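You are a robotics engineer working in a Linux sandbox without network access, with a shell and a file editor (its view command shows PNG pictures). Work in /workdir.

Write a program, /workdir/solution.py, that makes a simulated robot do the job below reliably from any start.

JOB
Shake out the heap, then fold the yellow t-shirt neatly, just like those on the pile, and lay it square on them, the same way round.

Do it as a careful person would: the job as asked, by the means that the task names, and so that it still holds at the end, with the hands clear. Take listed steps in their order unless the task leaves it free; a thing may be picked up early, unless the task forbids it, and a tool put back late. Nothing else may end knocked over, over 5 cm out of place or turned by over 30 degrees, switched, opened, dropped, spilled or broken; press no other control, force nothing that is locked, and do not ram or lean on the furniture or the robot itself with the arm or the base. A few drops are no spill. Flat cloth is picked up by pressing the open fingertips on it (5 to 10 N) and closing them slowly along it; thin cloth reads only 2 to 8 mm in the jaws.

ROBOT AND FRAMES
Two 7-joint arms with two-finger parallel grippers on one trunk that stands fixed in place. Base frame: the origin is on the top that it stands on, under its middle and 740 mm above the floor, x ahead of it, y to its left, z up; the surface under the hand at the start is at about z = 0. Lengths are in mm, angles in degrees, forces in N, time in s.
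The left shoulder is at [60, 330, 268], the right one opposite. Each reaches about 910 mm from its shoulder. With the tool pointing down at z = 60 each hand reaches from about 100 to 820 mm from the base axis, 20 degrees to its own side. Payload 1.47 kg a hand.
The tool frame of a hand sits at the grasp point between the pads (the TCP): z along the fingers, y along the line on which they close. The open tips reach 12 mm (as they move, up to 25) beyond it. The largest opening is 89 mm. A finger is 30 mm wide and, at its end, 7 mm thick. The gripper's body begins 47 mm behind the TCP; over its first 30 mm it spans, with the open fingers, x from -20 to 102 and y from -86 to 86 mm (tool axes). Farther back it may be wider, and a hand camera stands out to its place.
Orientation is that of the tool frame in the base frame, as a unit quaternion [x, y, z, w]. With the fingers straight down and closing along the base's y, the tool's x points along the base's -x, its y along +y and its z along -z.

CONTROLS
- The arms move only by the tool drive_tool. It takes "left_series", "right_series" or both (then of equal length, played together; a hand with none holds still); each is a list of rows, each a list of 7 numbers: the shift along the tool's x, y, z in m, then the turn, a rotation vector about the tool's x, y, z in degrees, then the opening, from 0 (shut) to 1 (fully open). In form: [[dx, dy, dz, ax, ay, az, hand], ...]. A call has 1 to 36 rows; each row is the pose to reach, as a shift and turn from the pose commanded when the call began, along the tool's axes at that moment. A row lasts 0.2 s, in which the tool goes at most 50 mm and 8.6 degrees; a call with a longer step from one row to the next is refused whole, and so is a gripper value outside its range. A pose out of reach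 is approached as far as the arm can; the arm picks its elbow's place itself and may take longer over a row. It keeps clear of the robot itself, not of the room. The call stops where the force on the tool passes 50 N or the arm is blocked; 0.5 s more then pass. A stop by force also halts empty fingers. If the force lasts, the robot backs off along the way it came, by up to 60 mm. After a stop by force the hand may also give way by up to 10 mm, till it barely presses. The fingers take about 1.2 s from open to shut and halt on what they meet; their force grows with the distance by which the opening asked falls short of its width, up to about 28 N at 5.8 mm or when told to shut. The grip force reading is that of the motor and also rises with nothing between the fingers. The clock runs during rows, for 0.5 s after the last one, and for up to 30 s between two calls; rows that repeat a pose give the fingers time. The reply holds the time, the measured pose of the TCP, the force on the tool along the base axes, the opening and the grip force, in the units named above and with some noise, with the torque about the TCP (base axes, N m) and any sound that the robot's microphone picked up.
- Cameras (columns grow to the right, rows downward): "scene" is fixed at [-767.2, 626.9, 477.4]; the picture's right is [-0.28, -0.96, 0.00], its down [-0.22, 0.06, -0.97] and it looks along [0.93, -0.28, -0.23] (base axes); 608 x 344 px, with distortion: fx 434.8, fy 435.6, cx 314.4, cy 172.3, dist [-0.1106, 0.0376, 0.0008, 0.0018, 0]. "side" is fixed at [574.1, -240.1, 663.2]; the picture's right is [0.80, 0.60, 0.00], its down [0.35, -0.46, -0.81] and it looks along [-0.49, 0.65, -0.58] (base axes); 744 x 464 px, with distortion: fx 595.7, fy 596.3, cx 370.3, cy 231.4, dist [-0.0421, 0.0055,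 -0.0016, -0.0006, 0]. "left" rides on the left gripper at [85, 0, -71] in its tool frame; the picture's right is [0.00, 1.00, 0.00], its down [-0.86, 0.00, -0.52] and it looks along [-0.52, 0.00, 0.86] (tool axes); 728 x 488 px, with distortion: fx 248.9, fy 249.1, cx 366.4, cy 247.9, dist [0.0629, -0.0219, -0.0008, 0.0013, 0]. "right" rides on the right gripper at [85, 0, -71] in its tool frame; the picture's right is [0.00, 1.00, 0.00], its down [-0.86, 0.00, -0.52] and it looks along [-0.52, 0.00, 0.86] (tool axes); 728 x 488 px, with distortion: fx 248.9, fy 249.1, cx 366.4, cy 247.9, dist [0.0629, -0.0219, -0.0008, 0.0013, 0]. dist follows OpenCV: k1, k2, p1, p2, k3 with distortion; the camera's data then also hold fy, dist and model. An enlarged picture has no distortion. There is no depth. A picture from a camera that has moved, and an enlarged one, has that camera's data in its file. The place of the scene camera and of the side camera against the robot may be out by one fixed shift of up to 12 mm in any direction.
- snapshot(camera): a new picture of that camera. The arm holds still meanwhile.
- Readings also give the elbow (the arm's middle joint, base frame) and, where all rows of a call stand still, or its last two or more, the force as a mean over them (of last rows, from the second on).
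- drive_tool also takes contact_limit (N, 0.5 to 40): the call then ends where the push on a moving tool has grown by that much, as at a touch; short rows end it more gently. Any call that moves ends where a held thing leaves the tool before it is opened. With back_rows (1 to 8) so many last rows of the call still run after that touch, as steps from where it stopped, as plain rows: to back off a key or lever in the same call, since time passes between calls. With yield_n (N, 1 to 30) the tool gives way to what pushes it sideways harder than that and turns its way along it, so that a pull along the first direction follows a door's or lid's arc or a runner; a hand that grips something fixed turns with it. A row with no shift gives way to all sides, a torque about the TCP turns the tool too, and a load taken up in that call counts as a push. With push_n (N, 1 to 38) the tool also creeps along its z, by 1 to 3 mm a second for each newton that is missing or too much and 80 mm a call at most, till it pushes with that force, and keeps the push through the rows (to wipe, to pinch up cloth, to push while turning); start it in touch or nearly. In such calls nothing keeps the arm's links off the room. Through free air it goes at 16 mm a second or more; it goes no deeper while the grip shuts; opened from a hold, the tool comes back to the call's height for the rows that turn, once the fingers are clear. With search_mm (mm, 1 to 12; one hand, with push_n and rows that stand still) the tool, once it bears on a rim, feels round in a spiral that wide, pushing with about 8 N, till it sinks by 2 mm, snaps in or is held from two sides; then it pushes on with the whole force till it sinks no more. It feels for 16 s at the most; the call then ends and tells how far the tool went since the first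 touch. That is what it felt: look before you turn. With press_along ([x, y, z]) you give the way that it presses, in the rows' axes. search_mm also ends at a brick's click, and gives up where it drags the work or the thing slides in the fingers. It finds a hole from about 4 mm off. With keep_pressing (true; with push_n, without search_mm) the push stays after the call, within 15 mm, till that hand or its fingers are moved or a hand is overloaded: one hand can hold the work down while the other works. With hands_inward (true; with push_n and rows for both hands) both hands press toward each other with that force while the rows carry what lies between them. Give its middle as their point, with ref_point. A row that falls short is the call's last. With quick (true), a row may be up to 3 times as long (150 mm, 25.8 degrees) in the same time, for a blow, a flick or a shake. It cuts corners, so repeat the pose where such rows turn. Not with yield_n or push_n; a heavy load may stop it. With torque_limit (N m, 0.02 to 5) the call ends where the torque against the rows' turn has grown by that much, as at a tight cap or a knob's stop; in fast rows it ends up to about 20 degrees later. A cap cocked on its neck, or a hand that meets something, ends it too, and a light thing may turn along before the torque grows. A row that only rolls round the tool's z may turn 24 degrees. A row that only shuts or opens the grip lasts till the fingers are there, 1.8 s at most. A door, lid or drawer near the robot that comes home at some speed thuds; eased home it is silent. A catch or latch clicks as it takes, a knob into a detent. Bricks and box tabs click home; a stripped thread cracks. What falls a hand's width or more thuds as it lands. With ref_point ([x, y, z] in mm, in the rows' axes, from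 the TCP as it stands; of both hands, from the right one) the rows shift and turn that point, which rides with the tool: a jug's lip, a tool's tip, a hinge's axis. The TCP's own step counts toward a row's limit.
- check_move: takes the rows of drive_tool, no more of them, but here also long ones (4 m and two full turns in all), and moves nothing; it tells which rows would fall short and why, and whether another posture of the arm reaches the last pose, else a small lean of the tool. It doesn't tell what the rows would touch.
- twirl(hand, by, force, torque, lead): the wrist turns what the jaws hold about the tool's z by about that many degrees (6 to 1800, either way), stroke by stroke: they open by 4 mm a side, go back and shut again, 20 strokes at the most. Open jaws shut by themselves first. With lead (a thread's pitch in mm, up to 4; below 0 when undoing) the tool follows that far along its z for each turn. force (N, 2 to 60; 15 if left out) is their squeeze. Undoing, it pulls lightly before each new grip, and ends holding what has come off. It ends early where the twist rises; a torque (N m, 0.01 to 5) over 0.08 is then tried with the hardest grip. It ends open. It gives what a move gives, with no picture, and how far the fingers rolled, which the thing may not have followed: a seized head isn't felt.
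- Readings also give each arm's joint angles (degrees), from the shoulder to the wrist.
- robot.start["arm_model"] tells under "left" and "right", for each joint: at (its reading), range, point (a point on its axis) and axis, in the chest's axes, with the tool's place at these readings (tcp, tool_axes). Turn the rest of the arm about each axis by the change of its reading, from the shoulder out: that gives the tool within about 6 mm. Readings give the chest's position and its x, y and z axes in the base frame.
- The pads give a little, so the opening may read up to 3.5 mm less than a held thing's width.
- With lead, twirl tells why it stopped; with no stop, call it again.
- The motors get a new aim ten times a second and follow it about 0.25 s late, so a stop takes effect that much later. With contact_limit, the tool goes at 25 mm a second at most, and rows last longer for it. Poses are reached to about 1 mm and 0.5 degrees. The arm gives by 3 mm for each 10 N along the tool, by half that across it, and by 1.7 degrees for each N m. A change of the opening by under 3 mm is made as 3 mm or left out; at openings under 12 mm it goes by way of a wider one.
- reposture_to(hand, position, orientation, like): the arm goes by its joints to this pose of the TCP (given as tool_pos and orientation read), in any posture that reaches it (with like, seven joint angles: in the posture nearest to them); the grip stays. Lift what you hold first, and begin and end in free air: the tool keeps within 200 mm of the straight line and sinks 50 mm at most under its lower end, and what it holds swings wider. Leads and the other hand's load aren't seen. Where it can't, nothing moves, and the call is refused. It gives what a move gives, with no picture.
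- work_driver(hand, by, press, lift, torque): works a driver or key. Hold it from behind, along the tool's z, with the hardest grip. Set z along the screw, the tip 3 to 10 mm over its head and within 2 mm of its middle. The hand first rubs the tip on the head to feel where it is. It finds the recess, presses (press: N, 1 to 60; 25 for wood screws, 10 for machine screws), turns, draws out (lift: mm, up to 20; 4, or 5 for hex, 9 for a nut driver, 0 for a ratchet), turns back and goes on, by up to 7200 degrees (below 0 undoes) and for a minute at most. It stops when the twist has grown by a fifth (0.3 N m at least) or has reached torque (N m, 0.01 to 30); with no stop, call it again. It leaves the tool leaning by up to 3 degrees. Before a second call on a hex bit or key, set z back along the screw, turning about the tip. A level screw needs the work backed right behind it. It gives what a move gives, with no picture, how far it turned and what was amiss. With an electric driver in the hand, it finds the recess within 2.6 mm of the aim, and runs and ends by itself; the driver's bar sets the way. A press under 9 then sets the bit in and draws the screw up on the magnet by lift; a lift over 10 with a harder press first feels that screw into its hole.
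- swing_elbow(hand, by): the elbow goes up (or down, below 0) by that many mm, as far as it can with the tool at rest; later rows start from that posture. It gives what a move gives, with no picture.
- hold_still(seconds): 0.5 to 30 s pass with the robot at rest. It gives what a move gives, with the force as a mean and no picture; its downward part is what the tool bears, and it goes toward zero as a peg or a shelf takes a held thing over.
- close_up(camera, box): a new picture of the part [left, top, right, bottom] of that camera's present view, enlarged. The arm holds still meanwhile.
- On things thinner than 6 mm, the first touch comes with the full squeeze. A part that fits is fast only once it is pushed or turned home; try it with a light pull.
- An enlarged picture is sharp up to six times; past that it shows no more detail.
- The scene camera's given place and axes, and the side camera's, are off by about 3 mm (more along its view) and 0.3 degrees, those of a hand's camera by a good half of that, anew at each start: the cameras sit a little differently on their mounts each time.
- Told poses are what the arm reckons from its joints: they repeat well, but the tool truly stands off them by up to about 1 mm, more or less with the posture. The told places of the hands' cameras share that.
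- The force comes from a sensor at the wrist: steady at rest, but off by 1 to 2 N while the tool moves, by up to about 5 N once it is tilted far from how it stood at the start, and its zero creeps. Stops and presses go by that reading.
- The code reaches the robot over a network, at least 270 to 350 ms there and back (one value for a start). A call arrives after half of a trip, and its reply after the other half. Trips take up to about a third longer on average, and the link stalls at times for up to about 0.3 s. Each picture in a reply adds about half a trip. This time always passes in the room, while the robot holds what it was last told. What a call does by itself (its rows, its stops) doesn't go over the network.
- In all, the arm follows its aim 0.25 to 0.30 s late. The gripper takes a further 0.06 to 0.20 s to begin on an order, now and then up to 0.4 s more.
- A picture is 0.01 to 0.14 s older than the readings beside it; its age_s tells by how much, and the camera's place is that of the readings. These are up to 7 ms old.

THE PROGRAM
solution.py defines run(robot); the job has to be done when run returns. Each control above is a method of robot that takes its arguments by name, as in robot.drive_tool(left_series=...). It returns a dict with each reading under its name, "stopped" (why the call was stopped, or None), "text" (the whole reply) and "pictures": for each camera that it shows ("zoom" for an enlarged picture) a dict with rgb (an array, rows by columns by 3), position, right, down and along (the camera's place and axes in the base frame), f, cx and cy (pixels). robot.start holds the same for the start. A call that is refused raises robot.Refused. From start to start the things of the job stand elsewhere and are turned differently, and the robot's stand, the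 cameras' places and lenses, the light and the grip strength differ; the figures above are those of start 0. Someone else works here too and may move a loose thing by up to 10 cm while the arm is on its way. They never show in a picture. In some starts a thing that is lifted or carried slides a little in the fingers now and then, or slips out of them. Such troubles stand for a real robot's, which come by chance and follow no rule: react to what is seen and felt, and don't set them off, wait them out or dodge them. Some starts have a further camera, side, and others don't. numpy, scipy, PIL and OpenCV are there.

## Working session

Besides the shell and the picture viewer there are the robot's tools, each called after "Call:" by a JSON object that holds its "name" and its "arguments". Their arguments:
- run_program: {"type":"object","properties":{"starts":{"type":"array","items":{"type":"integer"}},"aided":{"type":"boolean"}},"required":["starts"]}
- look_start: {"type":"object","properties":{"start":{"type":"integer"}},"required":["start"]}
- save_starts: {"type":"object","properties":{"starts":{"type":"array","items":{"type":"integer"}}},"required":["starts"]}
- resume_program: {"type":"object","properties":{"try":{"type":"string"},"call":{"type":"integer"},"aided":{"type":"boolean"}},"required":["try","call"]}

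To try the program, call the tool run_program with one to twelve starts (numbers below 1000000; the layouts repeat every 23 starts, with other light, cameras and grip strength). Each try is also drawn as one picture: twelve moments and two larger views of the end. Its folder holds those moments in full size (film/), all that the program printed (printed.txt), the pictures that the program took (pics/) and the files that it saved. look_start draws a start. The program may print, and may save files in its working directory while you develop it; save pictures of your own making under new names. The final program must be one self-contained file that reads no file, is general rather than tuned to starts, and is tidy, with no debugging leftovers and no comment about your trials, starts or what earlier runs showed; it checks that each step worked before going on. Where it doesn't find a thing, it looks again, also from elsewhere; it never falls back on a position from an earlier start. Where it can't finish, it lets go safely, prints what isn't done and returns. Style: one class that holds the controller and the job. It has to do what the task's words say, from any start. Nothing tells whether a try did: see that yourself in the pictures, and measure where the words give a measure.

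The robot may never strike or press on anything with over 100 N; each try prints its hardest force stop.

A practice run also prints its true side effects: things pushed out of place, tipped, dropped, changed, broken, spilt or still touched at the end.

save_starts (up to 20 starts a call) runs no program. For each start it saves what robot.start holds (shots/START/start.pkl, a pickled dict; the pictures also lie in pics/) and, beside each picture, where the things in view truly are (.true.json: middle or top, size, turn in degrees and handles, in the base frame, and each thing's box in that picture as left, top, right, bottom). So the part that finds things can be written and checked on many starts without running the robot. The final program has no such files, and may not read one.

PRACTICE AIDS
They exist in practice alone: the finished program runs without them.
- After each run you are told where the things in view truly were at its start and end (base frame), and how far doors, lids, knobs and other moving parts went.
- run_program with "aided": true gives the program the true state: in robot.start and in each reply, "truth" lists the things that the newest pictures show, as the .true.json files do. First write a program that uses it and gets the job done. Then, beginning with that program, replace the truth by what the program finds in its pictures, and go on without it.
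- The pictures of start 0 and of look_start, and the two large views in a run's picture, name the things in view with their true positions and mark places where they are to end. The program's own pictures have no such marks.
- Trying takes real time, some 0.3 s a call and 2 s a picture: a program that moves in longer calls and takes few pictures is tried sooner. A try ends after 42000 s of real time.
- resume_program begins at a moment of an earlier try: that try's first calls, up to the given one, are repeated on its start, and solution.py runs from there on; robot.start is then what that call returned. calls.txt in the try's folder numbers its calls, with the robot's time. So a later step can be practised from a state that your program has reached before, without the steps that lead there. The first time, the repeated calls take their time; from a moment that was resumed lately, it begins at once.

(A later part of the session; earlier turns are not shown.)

View /workdir/viz/a.jpg

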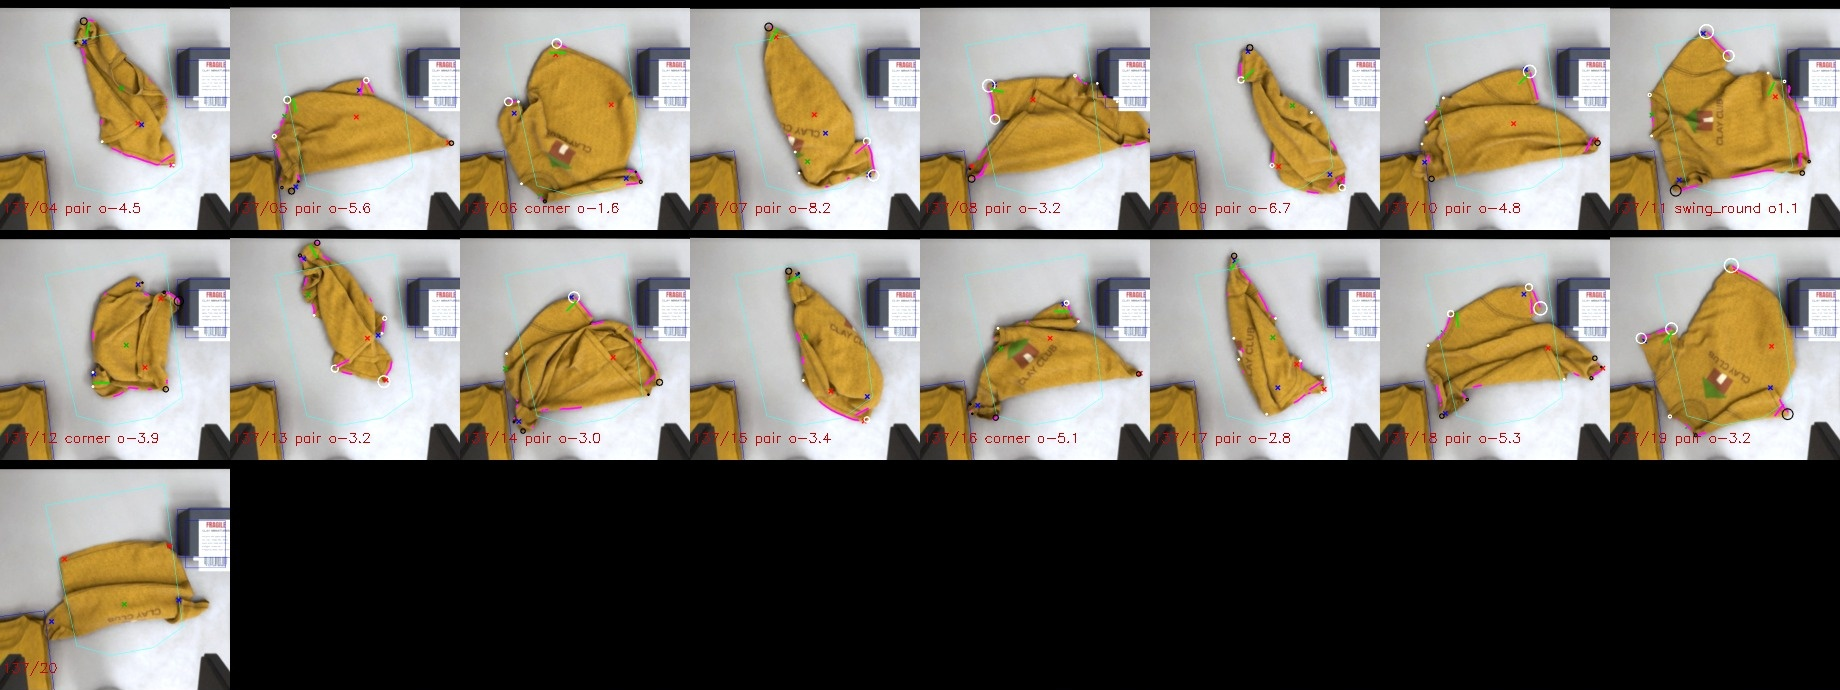

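```bash
cd /workdir; cat > tools/trans.py <<'E'
import re,glob,sys
rows=[]
for d in sorted(sum((glob.glob(f'/workdir/runs/{r}_start*') for r in sys.argv[1].split(',')),[])):
    S=[]
    for l in open(d+'/log.txt'):
        m=re.search(r'# look (v\d+).*print=(\d)',l)
        if m: tag,pr=m[1],m[2]
        if '# flat' in l:
            f={k:float(v) for k,v in re.findall(r'(\w+)=(-?[\d.]+)',l) if k!='length'}; k=max(f,key=f.get); S.append(dict(tag=tag,pr=pr,flaw=f[k],why=k,odds=None,act=None))
        m=re.search(r'hem odds odds=(-?[\d.]+)',l)
        if m: S[-1]['odds']=float(m[1])
        m=re.search(r'# >> (shake\w+|swing|fold_side)',l)
        if m and S and not S[-1]['act']: S[-1]['act']=m[1].replace('shake_','').replace('by_','')
    for i in range(1,len(S)):
        if S[i]['act']=='pair' and S[i]['flaw']<(3 if S[i-1]['act']=='hem' else 1.2): S[i]['act']='shoulders'
    for i in range(1,len(S)):
        if S[i-1]['act']==sys.argv[2]:
            a=S[i]; b=S[i+1] if i+1<len(S) else None
            print(d[14:17],d[23:],a['tag'],f"(was {S[i-1]['why']}{S[i-1]['flaw']})",a['why'],a['flaw'],'odds',a['odds'],'->',a['act'],b and (b['why'],b['flaw'],b['pr'],b['act']))
E
python3 tools/trans.py 046,048 shoulders; echo; python3 tools/trans.py 048 swing
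```

```text
046 69 v19 (was crease2.9) crease 8.6 odds None -> fold_side ('crease', 19.5, '1', 'corner')
048 116 v07 (was slope2.5) sides 6.7 odds 6.8 -> hem ('sleeves', 0.9, '0', 'fold_side')
048 123 v10 (was size1.4) skew 0.9 odds 2.4 -> hem ('creases', 0.5, '0', 'fold_side')
048 128 v07 (was sleeves1.0) hem 2.6 odds -4.9 -> pair ('hem', 7.1, '0', 'pair')
048 130 v09 (was neck1.3) slope 1.2 odds 9.6 -> hem ('size', 0.6, '0', 'fold_side')
048 130 v20 (was sleeves2.2) sleeves 1.7 odds 6.9 -> hem ('neck', 0.7, '0', 'fold_side')
048 131 v09 (was skew1.5) sides 2.6 odds 2.9 -> hem ('sleeves', 1.0, '0', 'fold_side')
048 132 v12 (was sleeves1.2) creases 1.1 odds 7.2 -> hem ('size', 0.7, '0', 'fold_side')
048 135 v09 (was size2.6) creases 1.4 odds 5.5 -> hem ('sleeves', 0.8, '0', 'fold_side')
048 136 v10 (was creases1.4) sleeves 1.3 odds 9.2 -> hem ('sleeves', 1.0, '0', 'fold_side')

048 123 v08 (was size6.2) slope 13.1 odds 1.4 -> hem ('size', 1.4, '0', 'shoulders')
048 126 v07 (was sides8.9) sides 8.9 odds 0.5 -> swing ('sides', 8.8, '0', 'swing')
048 126 v08 (was sides8.9) sides 8.8 odds -0.3 -> swing ('sides', 8.9, '0', 'swing')
048 126 v09 (was sides8.8) sides 8.9 odds 0.3 -> swing ('sides', 8.9, '0', 'swing')
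048 126 v10 (was sides8.9) sides 8.9 odds -0.3 -> swing ('sides', 8.9, '0', 'swing')
048 126 v11 (was sides8.9) sides 8.9 odds 0.3 -> swing ('sides', 8.9, '0', 'swing')
048 126 v12 (was sides8.9) sides 8.9 odds -0.4 -> swing ('sides', 8.8, '0', 'swing')
048 126 v13 (was sides8.9) sides 8.8 odds 0.2 -> swing ('sides', 8.9, '0', 'swing')
048 126 v14 (was sides8.8) sides 8.9 odds 0.5 -> swing ('sides', 8.9, '0', 'swing')
048 126 v15 (was sides8.9) sides 8.9 odds -0.3 -> swing ('sides', 8.9, '0', 'swing')
048 126 v16 (was sides8.9) sides 8.9 odds -0.3 -> swing ('sides', 8.8, '0', 'swing')
048 126 v17 (was sides8.9) sides 8.8 odds -0.4 -> swing ('sides', 8.9, '0', 'swing')
048 126 v18 (was sides8.8) sides 8.9 odds 0.2 -> swing ('sides', 8.9, '0', 'swing')
048 126 v19 (was sides8.9) sides 8.9 odds -0.1 -> swing ('sides', 8.9, '0', 'swing')
048 126 v20 (was sides8.9) sides 8.9 odds 0.1 -> swing ('sides', 8.9, '0', 'swing')
048 126 v21 (was sides8.9) sides 8.9 odds -0.2 -> swing ('sides', 8.9, '0', 'swing')
048 126 v22 (was sides8.9) sides 8.9 odds 0.2 -> swing ('sides', 8.9, '0', 'swing')
048 126 v23 (was sides8.9) sides 8.9 odds 0.1 -> swing ('sides', 8.9, '0', 'swing')
048 126 v24 (was sides8.9) sides 8.9 odds 0.6 -> swing ('sides', 8.9, '0', 'swing')
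048 126 v25 (was sides8.9) sides 8.9 odds 0.1 -> swing ('sides', 8.8, '0', 'swing')
048 126 v26 (was sides8.9) sides 8.8 odds -0.1 -> swing ('sides', 8.8, '0', 'swing')
048 126 v27 (was sides8.8) sides 8.8 odds 0.1 -> swing ('sides', 8.9, '0', 'swing')
048 126 v28 (was sides8.8) sides 8.9 odds -0.3 -> swing ('sides', 8.9, '0', 'swing')
048 126 v29 (was sides8.9) sides 8.9 odds -0.5 -> swing ('sides', 8.9, '0', 'swing')
048 126 v30 (was sides8.9) sides 8.9 odds 0.4 -> swing ('sides', 8.9, '0', 'swing')
048 126 v31 (was sides8.9) sides 8.9 odds 0.3 -> swing ('sides', 8.9, '0', 'swing')
048 126 v32 (was sides8.9) sides 8.9 odds -0.1 -> swing ('sides', 8.9, '0', 'swing')
048 126 v33 (was sides8.9) sides 8.9 odds -0.2 -> swing ('sides', 8.9, '0', 'swing')
048 126 v34 (was sides8.9) sides 8.9 odds 0.4 -> swing ('sides', 8.9, '0', 'swing')
048 126 v35 (was sides8.9) sides 8.9 odds -0.2 -> swing ('sides', 8.9, '0', 'swing')
048 126 v36 (was sides8.9) sides 8.9 odds 0.3 -> swing ('sides', 8.9, '0', 'swing')
048 126 v37 (was sides8.9) sides 8.9 odds -0.2 -> swing ('sides', 8.8, '0', 'swing')
048 126 v38 (was sides8.9) sides 8.8 odds -0.1 -> swing ('sides', 8.9, '0', 'swing')
048 126 v39 (was sides8.8) sides 8.9 odds 0.5 -> swing ('sides', 8.9, '0', 'swing')
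048 126 v40 (was sides8.9) sides 8.9 odds 0.5 -> swing ('sides', 8.9, '0', 'swing')
048 126 v41 (was sides8.9) sides 8.9 odds -0.3 -> swing ('sides', 8.9, '0', 'swing')
048 126 v42 (was sides8.9) sides 8.9 odds -0.2 -> swing ('sides', 8.9, '0', 'swing')
048 126 v43 (was sides8.9) sides 8.9 odds 0.5 -> swing ('sides', 8.9, '0', 'swing')
048 126 v44 (was sides8.9) sides 8.9 odds -0.2 -> swing ('sides', 8.9, '0', 'swing')
048 126 v45 (was sides8.9) sides 8.9 odds 0.1 -> swing ('sides', 8.9, '0', 'swing')
048 126 v46 (was sides8.9) sides 8.9 odds -0.0 -> swing ('sides', 8.9, '0', 'swing')
048 126 v47 (was sides8.9) sides 8.9 odds -0.4 -> swing ('sides', 8.9, '0', 'swing')
048 126 v48 (was sides8.9) sides 8.9 odds -0.2 -> swing ('sides', 8.8, '0', 'swing')
048 126 v49 (was sides8.9) sides 8.8 odds 0.1 -> swing ('sides', 8.8, '0', 'swing')
048 126 v50 (was sides8.8) sides 8.8 odds -0.4 -> swing ('sides', 8.8, '0', 'swing')
048 126 v51 (was sides8.8) sides 8.8 odds -0.1 -> swing ('sides', 8.9, '0', 'swing')
048 126 v52 (was sides8.8) sides 8.9 odds -0.4 -> swing ('sides', 8.9, '0', 'swing')
048 126 v53 (was sides8.9) sides 8.9 odds -0.1 -> swing ('sides', 8.9, '0', 'swing')
048 126 v54 (was sides8.9) sides 8.9 odds 0.1 -> swing ('sides', 8.9, '0', 'swing')
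048 126 v55 (was sides8.9) sides 8.9 odds 0.0 -> swing ('sides', 8.8, '0', 'swing')
048 126 v56 (was sides8.9) sides 8.8 odds 0.5 -> swing ('sides', 8.9, '0', 'swing')
048 126 v57 (was sides8.8) sides 8.9 odds -0.1 -> swing ('sides', 8.9, '0', 'swing')
048 126 v58 (was sides8.9) sides 8.9 odds -0.2 -> swing ('sides', 8.9, '0', 'swing')
048 126 v59 (was sides8.9) sides 8.9 odds 0.1 -> swing ('sides', 8.9, '0', 'swing')
048 126 v60 (was sides8.9) sides 8.9 odds -0.1 -> swing ('sides', 8.9, '0', 'swing')
048 126 v61 (was sides8.9) sides 8.9 odds 0.1 -> swing ('sides', 8.9, '0', 'swing')
048 126 v62 (was sides8.9) sides 8.9 odds -0.2 -> swing ('sides', 8.8, '0', 'swing')
048 126 v63 (was sides8.9) sides 8.8 odds -0.4 -> swing ('sides', 8.9, '0', 'swing')
048 126 v64 (was sides8.8) sides 8.9 odds 0.6 -> swing ('sides', 8.9, '0', 'swing')
048 126 v65 (was sides8.9) sides 8.9 odds -0.3 -> swing ('sides', 8.9, '0', 'swing')
048 126 v66 (was sides8.9) sides 8.9 odds -0.5 -> swing ('sides', 8.9, '0', 'swing')
048 126 v67 (was sides8.9) sides 8.9 odds -0.4 -> swing ('sides', 8.9, '0', 'swing')
048 126 v68 (was sides8.9) sides 8.9 odds -0.4 -> swing ('sides', 8.9, '0', 'swing')
048 126 v69 (was sides8.9) sides 8.9 odds 0.1 -> swing ('sides', 8.9, '0', 'swing')
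048 126 v70 (was sides8.9) sides 8.9 odds 0.1 -> swing ('sides', 8.8, '0', 'swing')
048 126 v71 (was sides8.9) sides 8.8 odds 0.1 -> swing ('sides', 8.9, '0', 'swing')
048 126 v72 (was sides8.8) sides 8.9 odds -0.4 -> swing ('sides', 8.9, '0', 'swing')
048 126 v73 (was sides8.9) sides 8.9 odds 0.4 -> swing ('sides', 8.9, '0', 'swing')
048 126 v74 (was sides8.9) sides 8.9 odds 0.4 -> swing ('sides', 8.8, '0', 'swing')
048 126 v75 (was sides8.9) sides 8.8 odds 0.4 -> swing ('sides', 8.9, '0', 'swing')
048 126 v76 (was sides8.8) sides 8.9 odds -0.2 -> swing ('sides', 8.8, '0', 'swing')
048 126 v77 (was sides8.9) sides 8.8 odds -0.1 -> swing ('sides', 8.9, '0', 'swing')
048 126 v78 (was sides8.8) sides 8.9 odds 0.1 -> swing ('sides', 8.9, '0', 'swing')
048 126 v79 (was sides8.9) sides 8.9 odds -0.2 -> swing ('sides', 8.9, '0', 'swing')
048 126 v80 (was sides8.9) sides 8.9 odds 0.2 -> swing ('sides', 8.9, '0', 'swing')
048 126 v81 (was sides8.9) sides 8.9 odds -0.0 -> swing ('sides', 8.9, '0', 'swing')
048 126 v82 (was sides8.9) sides 8.9 odds -0.3 -> swing ('sides', 8.9, '0', 'swing')
048 126 v83 (was sides8.9) sides 8.9 odds 0.2 -> swing ('sides', 8.9, '0', 'swing')
048 126 v84 (was sides8.9) sides 8.9 odds -0.3 -> swing ('sides', 8.8, '0', 'swing')
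048 126 v85 (was sides8.9) sides 8.8 odds -0.3 -> swing ('sides', 8.9, '0', 'swing')
048 126 v86 (was sides8.8) sides 8.9 odds -0.2 -> swing ('sides', 8.9, '0', 'swing')
048 126 v87 (was sides8.9) sides 8.9 odds 0.4 -> swing ('sides', 8.9, '0', 'swing')
048 126 v88 (was sides8.9) sides 8.9 odds -0.5 -> swing ('sides', 8.9, '0', 'swing')
048 126 v89 (was sides8.9) sides 8.9 odds 0.5 -> swing ('sides', 8.9, '0', 'swing')
048 126 v90 (was sides8.9) sides 8.9 odds 0.2 -> swing ('sides', 8.9, '0', 'swing')
048 126 v91 (was sides8.9) sides 8.9 odds -0.2 -> swing ('sides', 8.9, '0', 'swing')
048 126 v92 (was sides8.9) sides 8.9 odds -0.2 -> swing ('sides', 8.9, '0', 'swing')
048 126 v93 (was sides8.9) sides 8.9 odds -0.4 -> swing ('sides', 8.9, '0', 'swing')
048 126 v94 (was sides8.9) sides 8.9 odds 0.1 -> swing ('sides', 8.9, '0', 'swing')
048 126 v95 (was sides8.9) sides 8.9 odds -0.4 -> swing ('sides', 8.9, '0', 'swing')
048 126 v96 (was sides8.9) sides 8.9 odds -0.4 -> swing ('sides', 8.9, '0', 'swing')
048 126 v97 (was sides8.9) sides 8.9 odds 0.4 -> swing ('sides', 8.9, '0', 'swing')
048 126 v98 (was sides8.9) sides 8.9 odds 0.3 -> swing ('sides', 8.9, '0', 'swing')
048 126 v99 (was sides8.9) sides 8.9 odds -0.0 -> swing ('sides', 8.9, '0', 'swing')
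048 126 v100 (was sides8.9) sides 8.9 odds -0.4 -> swing ('sides', 8.9, '0', 'swing')
048 126 v101 (was sides8.9) sides 8.9 odds 0.5 -> swing ('sides', 8.9, '0', 'swing')
048 126 v102 (was sides8.9) sides 8.9 odds -0.5 -> swing ('sides', 8.9, '0', 'swing')
048 126 v103 (was sides8.9) sides 8.9 odds -0.1 -> swing ('sides', 8.8, '0', 'swing')
048 126 v104 (was sides8.9) sides 8.8 odds 0.4 -> swing ('sides', 8.9, '0', 'swing')
048 126 v105 (was sides8.8) sides 8.9 odds -0.5 -> swing ('sides', 8.9, '0', 'swing')
048 126 v106 (was sides8.9) sides 8.9 odds -0.3 -> swing ('sides', 8.8, '0', 'swing')
048 126 v107 (was sides8.9) sides 8.8 odds -0.3 -> swing ('sides', 8.9, '0', 'swing')
048 126 v108 (was sides8.8) sides 8.9 odds 0.4 -> swing ('sides', 8.9, '0', 'swing')
048 126 v109 (was sides8.9) sides 8.9 odds -0.4 -> swing ('sides', 8.8, '0', 'swing')
048 126 v110 (was sides8.9) sides 8.8 odds 0.1 -> swing ('sides', 8.9, '0', 'swing')
048 126 v111 (was sides8.8) sides 8.9 odds -0.3 -> swing ('sides', 8.9, '0', 'swing')
048 126 v112 (was sides8.9) sides 8.9 odds 0.4 -> swing ('sides', 8.9, '0', 'swing')
048 126 v113 (was sides8.9) sides 8.9 odds 0.4 -> swing ('sides', 8.9, '0', 'swing')
048 126 v114 (was sides8.9) sides 8.9 odds 0.2 -> swing ('sides', 8.9, '0', 'swing')
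048 126 v115 (was sides8.9) sides 8.9 odds -0.2 -> swing ('sides', 8.9, '0', 'swing')
048 126 v116 (was sides8.9) sides 8.9 odds 0.4 -> swing ('sides', 8.8, '0', 'swing')
048 126 v117 (was sides8.9) sides 8.8 odds 0.3 -> swing ('sides', 8.9, '0', 'swing')
048 126 v118 (was sides8.8) sides 8.9 odds 0.2 -> swing ('sides', 8.9, '0', 'swing')
048 126 v119 (was sides8.9) sides 8.9 odds -0.2 -> swing ('sides', 8.8, '0', 'swing')
048 126 v120 (was sides8.9) sides 8.8 odds -0.4 -> swing ('sides', 8.9, '0', 'swing')
048 126 v121 (was sides8.8) sides 8.9 odds 0.5 -> swing ('sides', 8.9, '0', 'swing')
048 126 v122 (was sides8.9) sides 8.9 odds 0.0 -> swing ('sides', 8.9, '0', 'swing')
048 126 v123 (was sides8.9) sides 8.9 odds -0.2 -> swing ('sides', 8.9, '0', 'swing')
048 126 v124 (was sides8.9) sides 8.9 odds 0.2 -> swing ('sides', 8.9, '0', 'swing')
048 126 v125 (was sides8.9) sides 8.9 odds -0.1 -> swing ('sides', 8.9, '0', 'swing')
048 126 v126 (was sides8.9) sides 8.9 odds 0.3 -> swing ('sides', 8.9, '0', 'swing')
048 126 v127 (was sides8.9) sides 8.9 odds -0.2 -> swing ('sides', 8.9, '0', 'swing')
048 126 v128 (was sides8.9) sides 8.9 odds -0.4 -> swing ('sides', 8.9, '0', 'swing')
048 126 v129 (was sides8.9) sides 8.9 odds 0.2 -> swing ('sides', 8.9, '0', 'swing')
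048 126 v130 (was sides8.9) sides 8.9 odds -0.2 -> swing ('sides', 8.9, '0', 'swing')
048 126 v131 (was sides8.9) sides 8.9 odds 0.5 -> swing ('sides', 8.9, '0', 'swing')
048 126 v132 (was sides8.9) sides 8.9 odds -0.0 -> swing ('sides', 8.9, '0', 'swing')
048 126 v133 (was sides8.9) sides 8.9 odds 0.2 -> swing ('sides', 8.9, '0', 'swing')
048 126 v134 (was sides8.9) sides 8.9 odds -0.3 -> swing ('sides', 8.9, '0', 'swing')
048 126 v135 (was sides8.9) sides 8.9 odds -0.1 -> swing ('sides', 8.9, '0', 'swing')
048 126 v136 (was sides8.9) sides 8.9 odds 0.0 -> swing ('sides', 8.9, '0', 'swing')
048 126 v137 (was sides8.9) sides 8.9 odds -0.1 -> swing ('sides', 8.9, '0', 'swing')
048 126 v138 (was sides8.9) sides 8.9 odds 0.5 -> swing ('sides', 8.9, '0', 'swing')
048 126 v139 (was sides8.9) sides 8.9 odds -0.1 -> swing ('sides', 8.9, '0', 'swing')
048 126 v140 (was sides8.9) sides 8.9 odds -0.0 -> swing ('sides', 8.9, '0', 'swing')
048 126 v141 (was sides8.9) sides 8.9 odds -0.5 -> swing ('sides', 8.9, '0', 'swing')
048 126 v142 (was sides8.9) sides 8.9 odds 0.1 -> swing ('sides', 8.8, '0', 'swing')
048 126 v143 (was sides8.9) sides 8.8 odds 0.0 -> swing ('sides', 8.9, '0', 'swing')
048 126 v144 (was sides8.8) sides 8.9 odds -0.2 -> swing ('sides', 8.9, '0', 'swing')
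048 126 v145 (was sides8.9) sides 8.9 odds 0.3 -> swing ('sides', 8.8, '0', 'swing')
048 126 v146 (was sides8.9) sides 8.8 odds -0.6 -> swing ('sides', 8.9, '0', 'swing')
048 126 v147 (was sides8.8) sides 8.9 odds 0.3 -> swing ('sides', 8.9, '0', 'swing')
048 126 v148 (was sides8.9) sides 8.9 odds -0.3 -> swing ('sides', 8.9, '0', 'swing')
048 126 v149 (was sides8.9) sides 8.9 odds -0.1 -> swing ('sides', 8.8, '0', 'swing')
048 126 v150 (was sides8.9) sides 8.8 odds -0.3 -> swing ('sides', 8.9, '0', 'swing')
048 126 v151 (was sides8.8) sides 8.9 odds -0.3 -> swing ('sides', 8.8, '0', 'swing')
048 126 v152 (was sides8.9) sides 8.8 odds -0.1 -> swing ('sides', 8.9, '0', 'swing')
048 126 v153 (was sides8.8) sides 8.9 odds -0.4 -> swing ('sides', 8.9, '0', 'swing')
048 126 v154 (was sides8.9) sides 8.9 odds 0.3 -> swing ('sides', 8.9, '0', 'swing')
048 126 v155 (was sides8.9) sides 8.9 odds -0.5 -> swing ('sides', 8.9, '0', 'swing')
048 126 v156 (was sides8.9) sides 8.9 odds -0.3 -> swing ('sides', 8.9, '0', 'swing')
048 126 v157 (was sides8.9) sides 8.9 odds 0.4 -> swing ('sides', 8.9, '0', 'swing')
048 126 v158 (was sides8.9) sides 8.9 odds -0.5 -> swing ('sides', 8.8, '0', 'swing')
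048 126 v159 (was sides8.9) sides 8.8 odds -0.0 -> swing ('sides', 8.9, '0', 'swing')
048 126 v160 (was sides8.8) sides 8.9 odds -0.2 -> swing ('sides', 8.9, '0', 'swing')
048 126 v161 (was sides8.9) sides 8.9 odds -0.4 -> swing ('sides', 8.9, '0', 'swing')
048 126 v162 (was sides8.9) sides 8.9 odds -0.1 -> swing ('sides', 8.9, '0', 'swing')
048 126 v163 (was sides8.9) sides 8.9 odds -0.3 -> swing ('sides', 8.9, '0', 'swing')
048 126 v164 (was sides8.9) sides 8.9 odds -0.1 -> swing ('sides', 8.9, '0', 'swing')
048 126 v165 (was sides8.9) sides 8.9 odds -0.1 -> swing ('sides', 8.8, '0', 'swing')
048 126 v166 (was sides8.9) sides 8.8 odds -0.3 -> swing ('sides', 8.9, '0', 'swing')
048 126 v167 (was sides8.8) sides 8.9 odds -0.2 -> swing ('sides', 8.9, '0', 'swing')
048 126 v168 (was sides8.9) sides 8.9 odds 0.3 -> swing ('sides', 8.9, '0', 'swing')
048 126 v169 (was sides8.9) sides 8.9 odds 0.5 -> swing ('sides', 8.9, '0', 'swing')
048 126 v170 (was sides8.9) sides 8.9 odds -0.6 -> swing ('sides', 8.9, '0', 'swing')
048 126 v171 (was sides8.9) sides 8.9 odds -0.5 -> swing ('sides', 8.9, '0', 'swing')
048 126 v172 (was sides8.9) sides 8.9 odds 0.4 -> swing ('sides', 8.9, '0', 'swing')
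048 126 v173 (was sides8.9) sides 8.9 odds 0.4 -> swing ('sides', 8.8, '0', 'swing')
048 126 v174 (was sides8.9) sides 8.8 odds 0.4 -> swing ('sides', 8.9, '0', 'swing')
048 126 v175 (was sides8.8) sides 8.9 odds -0.3 -> swing ('sides', 8.9, '0', 'swing')
048 126 v176 (was sides8.9) sides 8.9 odds -0.2 -> swing ('sides', 8.9, '0', 'swing')
048 126 v177 (was sides8.9) sides 8.9 odds -0.2 -> swing ('sides', 8.8, '0', 'swing')
048 126 v178 (was sides8.9) sides 8.8 odds -0.2 -> swing ('sides', 8.9, '0', 'swing')
048 126 v179 (was sides8.8) sides 8.9 odds -0.0 -> swing ('sides', 8.9, '0', 'swing')
048 126 v180 (was sides8.9) sides 8.9 odds -0.1 -> swing ('sides', 8.9, '0', 'swing')
048 126 v181 (was sides8.9) sides 8.9 odds -0.4 -> swing ('sides', 8.9, '0', 'swing')
048 126 v182 (was sides8.9) sides 8.9 odds -0.2 -> swing ('sides', 8.9, '0', 'swing')
048 126 v183 (was sides8.9) sides 8.9 odds 0.1 -> swing ('sides', 8.9, '0', 'swing')
048 126 v184 (was sides8.9) sides 8.9 odds -0.4 -> swing ('sides', 8.9, '0', 'swing')
048 126 v185 (was sides8.9) sides 8.9 odds -0.2 -> swing ('sides', 8.9, '0', 'swing')
048 126 v186 (was sides8.9) sides 8.9 odds 0.2 -> swing ('sides', 8.9, '0', 'swing')
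048 126 v187 (was sides8.9) sides 8.9 odds -0.4 -> swing ('sides', 8.9, '0', 'swing')
048 126 v188 (was sides8.9) sides 8.9 odds -0.0 -> swing ('sides', 8.9, '0', 'swing')
048 126 v189 (was sides8.9) sides 8.9 odds -0.5 -> swing ('sides', 8.9, '0', 'swing')
048 126 v190 (was sides8.9) sides 8.9 odds -0.4 -> swing ('sides', 8.9, '0', 'swing')
048 126 v191 (was sides8.9) sides 8.9 odds -0.2 -> swing ('sides', 8.8, '0', 'swing')
048 126 v192 (was sides8.9) sides 8.8 odds 0.9 -> swing ('sides', 8.9, '0', 'swing')
048 126 v193 (was sides8.8) sides 8.9 odds -0.1 -> swing ('sides', 8.9, '0', 'swing')
048 126 v194 (was sides8.9) sides 8.9 odds -0.1 -> swing ('sides', 8.9, '0', 'swing')
048 126 v195 (was sides8.9) sides 8.9 odds 0.3 -> swing ('sides', 8.9, '0', 'swing')
048 126 v196 (was sides8.9) sides 8.9 odds -0.3 -> swing ('sides', 8.9, '0', 'swing')
048 126 v197 (was sides8.9) sides 8.9 odds -0.6 -> swing ('sides', 8.8, '0', 'swing')
048 126 v198 (was sides8.9) sides 8.8 odds -0.1 -> swing ('sides', 8.9, '0', 'swing')
048 126 v199 (was sides8.8) sides 8.9 odds 0.2 -> swing ('sides', 8.9, '0', 'swing')
048 126 v200 (was sides8.9) sides 8.9 odds 0.7 -> swing ('sides', 8.9, '0', 'swing')
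048 126 v201 (was sides8.9) sides 8.9 odds -0.2 -> swing ('sides', 8.9, '0', 'swing')
048 126 v202 (was sides8.9) sides 8.9 odds 0.2 -> swing ('sides', 8.9, '0', 'swing')
048 126 v203 (was sides8.9) sides 8.9 odds -0.3 -> swing ('sides', 8.9, '0', 'swing')
048 126 v204 (was sides8.9) sides 8.9 odds -0.3 -> swing ('sides', 8.9, '0', 'swing')
048 126 v205 (was sides8.9) sides 8.9 odds -0.6 -> swing ('sides', 8.9, '0', 'swing')
048 126 v206 (was sides8.9) sides 8.9 odds -0.2 -> swing ('sides', 8.9, '0', 'swing')
048 126 v207 (was sides8.9) sides 8.9 odds -0.1 -> swing ('sides', 8.9, '0', 'swing')
048 126 v208 (was sides8.9) sides 8.9 odds -0.5 -> swing ('sides', 8.9, '0', 'swing')
048 126 v209 (was sides8.9) sides 8.9 odds -0.2 -> swing ('sides', 8.9, '0', 'swing')
048 126 v210 (was sides8.9) sides 8.9 odds -0.4 -> swing ('sides', 8.9, '0', 'swing')
048 126 v211 (was sides8.9) sides 8.9 odds -0.3 -> swing ('sides', 8.9, '0', 'swing')
048 126 v212 (was sides8.9) sides 8.9 odds 0.2 -> swing ('sides', 8.9, '0', 'swing')
048 126 v213 (was sides8.9) sides 8.9 odds -0.2 -> swing ('sides', 8.9, '0', 'swing')
048 126 v214 (was sides8.9) sides 8.9 odds -0.3 -> swing ('sides', 8.9, '0', 'swing')
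048 126 v215 (was sides8.9) sides 8.9 odds -0.4 -> swing ('sides', 8.9, '0', 'swing')
048 126 v216 (was sides8.9) sides 8.9 odds -0.2 -> swing ('sides', 8.8, '0', 'swing')
048 126 v217 (was sides8.9) sides 8.8 odds 0.0 -> swing ('sides', 8.9, '0', 'swing')
048 126 v218 (was sides8.8) sides 8.9 odds 0.1 -> swing ('sides', 8.8, '0', 'swing')
048 126 v219 (was sides8.9) sides 8.8 odds -0.2 -> swing ('sides', 8.8, '0', 'swing')
048 126 v220 (was sides8.8) sides 8.8 odds -0.2 -> swing ('sides', 8.9, '0', 'swing')
048 126 v221 (was sides8.8) sides 8.9 odds -0.0 -> swing ('sides', 8.9, '0', 'swing')
048 126 v222 (was sides8.9) sides 8.9 odds 0.2 -> swing ('sides', 8.9, '0', 'swing')
048 126 v223 (was sides8.9) sides 8.9 odds -0.3 -> swing ('sides', 8.9, '0', 'swing')
048 126 v224 (was sides8.9) sides 8.9 odds -0.3 -> swing ('sides', 8.9, '0', 'swing')
048 126 v225 (was sides8.9) sides 8.9 odds 0.1 -> swing ('sides', 8.9, '0', 'swing')
048 126 v226 (was sides8.9) sides 8.9 odds -0.3 -> swing ('sides', 8.8, '0', 'swing')
048 126 v227 (was sides8.9) sides 8.8 odds 0.3 -> swing ('sides', 8.9, '0', 'swing')
048 126 v228 (was sides8.8) sides 8.9 odds -0.3 -> swing ('sides', 8.9, '0', 'swing')
048 126 v229 (was sides8.9) sides 8.9 odds -0.4 -> swing ('sides', 8.9, '0', 'swing')
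048 126 v230 (was sides8.9) sides 8.9 odds -0.6 -> swing ('sides', 8.9, '0', 'swing')
048 126 v231 (was sides8.9) sides 8.9 odds 0.4 -> swing ('sides', 8.9, '0', 'swing')
048 126 v232 (was sides8.9) sides 8.9 odds -0.3 -> swing ('sides', 8.8, '0', 'swing')
048 126 v233 (was sides8.9) sides 8.8 odds 0.4 -> swing ('sides', 8.9, '0', 'swing')
048 126 v234 (was sides8.8) sides 8.9 odds 0.3 -> swing ('sides', 8.9, '0', 'swing')
048 126 v235 (was sides8.9) sides 8.9 odds 0.4 -> swing ('sides', 8.9, '0', 'swing')
048 126 v236 (was sides8.9) sides 8.9 odds 0.4 -> swing ('sides', 8.9, '0', 'swing')
048 126 v237 (was sides8.9) sides 8.9 odds -0.3 -> swing ('sides', 8.9, '0', 'swing')
048 126 v238 (was sides8.9) sides 8.9 odds 0.3 -> swing ('sides', 8.9, '0', 'swing')
048 126 v239 (was sides8.9) sides 8.9 odds 0.6 -> swing ('sides', 8.8, '0', 'swing')
048 126 v240 (was sides8.9) sides 8.8 odds -0.2 -> swing ('sides', 8.8, '0', 'swing')
048 126 v241 (was sides8.8) sides 8.8 odds 0.5 -> swing None
048 128 v11 (was hem7.9) slope 44.3 odds -2.0 -> corner ('skew', 54.7, '0', 'pair')
048 130 v07 (was creases1.4) skew 10.6 odds 0.0 -> hem ('neck', 1.3, '0', 'shoulders')
048 131 v07 (was collar4.4) hem 8.8 odds 4.3 -> hem ('skew', 1.5, '0', 'shoulders')
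048 132 v08 (was hem7.9) skew 12.8 odds -1.4 -> hem ('slope', 5.7, '0', 'pair')
048 135 v07 (was hem7.5) slope 44.3 odds 0.3 -> hem ('size', 2.6, '0', 'shoulders')
048 136 v08 (was size6.4) slope 44.3 odds 4.9 -> hem ('creases', 1.4, '0', 'shoulders')
048 137 v12 (was hem7.6) slope 8.4 odds -3.9 -> corner ('slope', 44.3, '0', 'pair')
```

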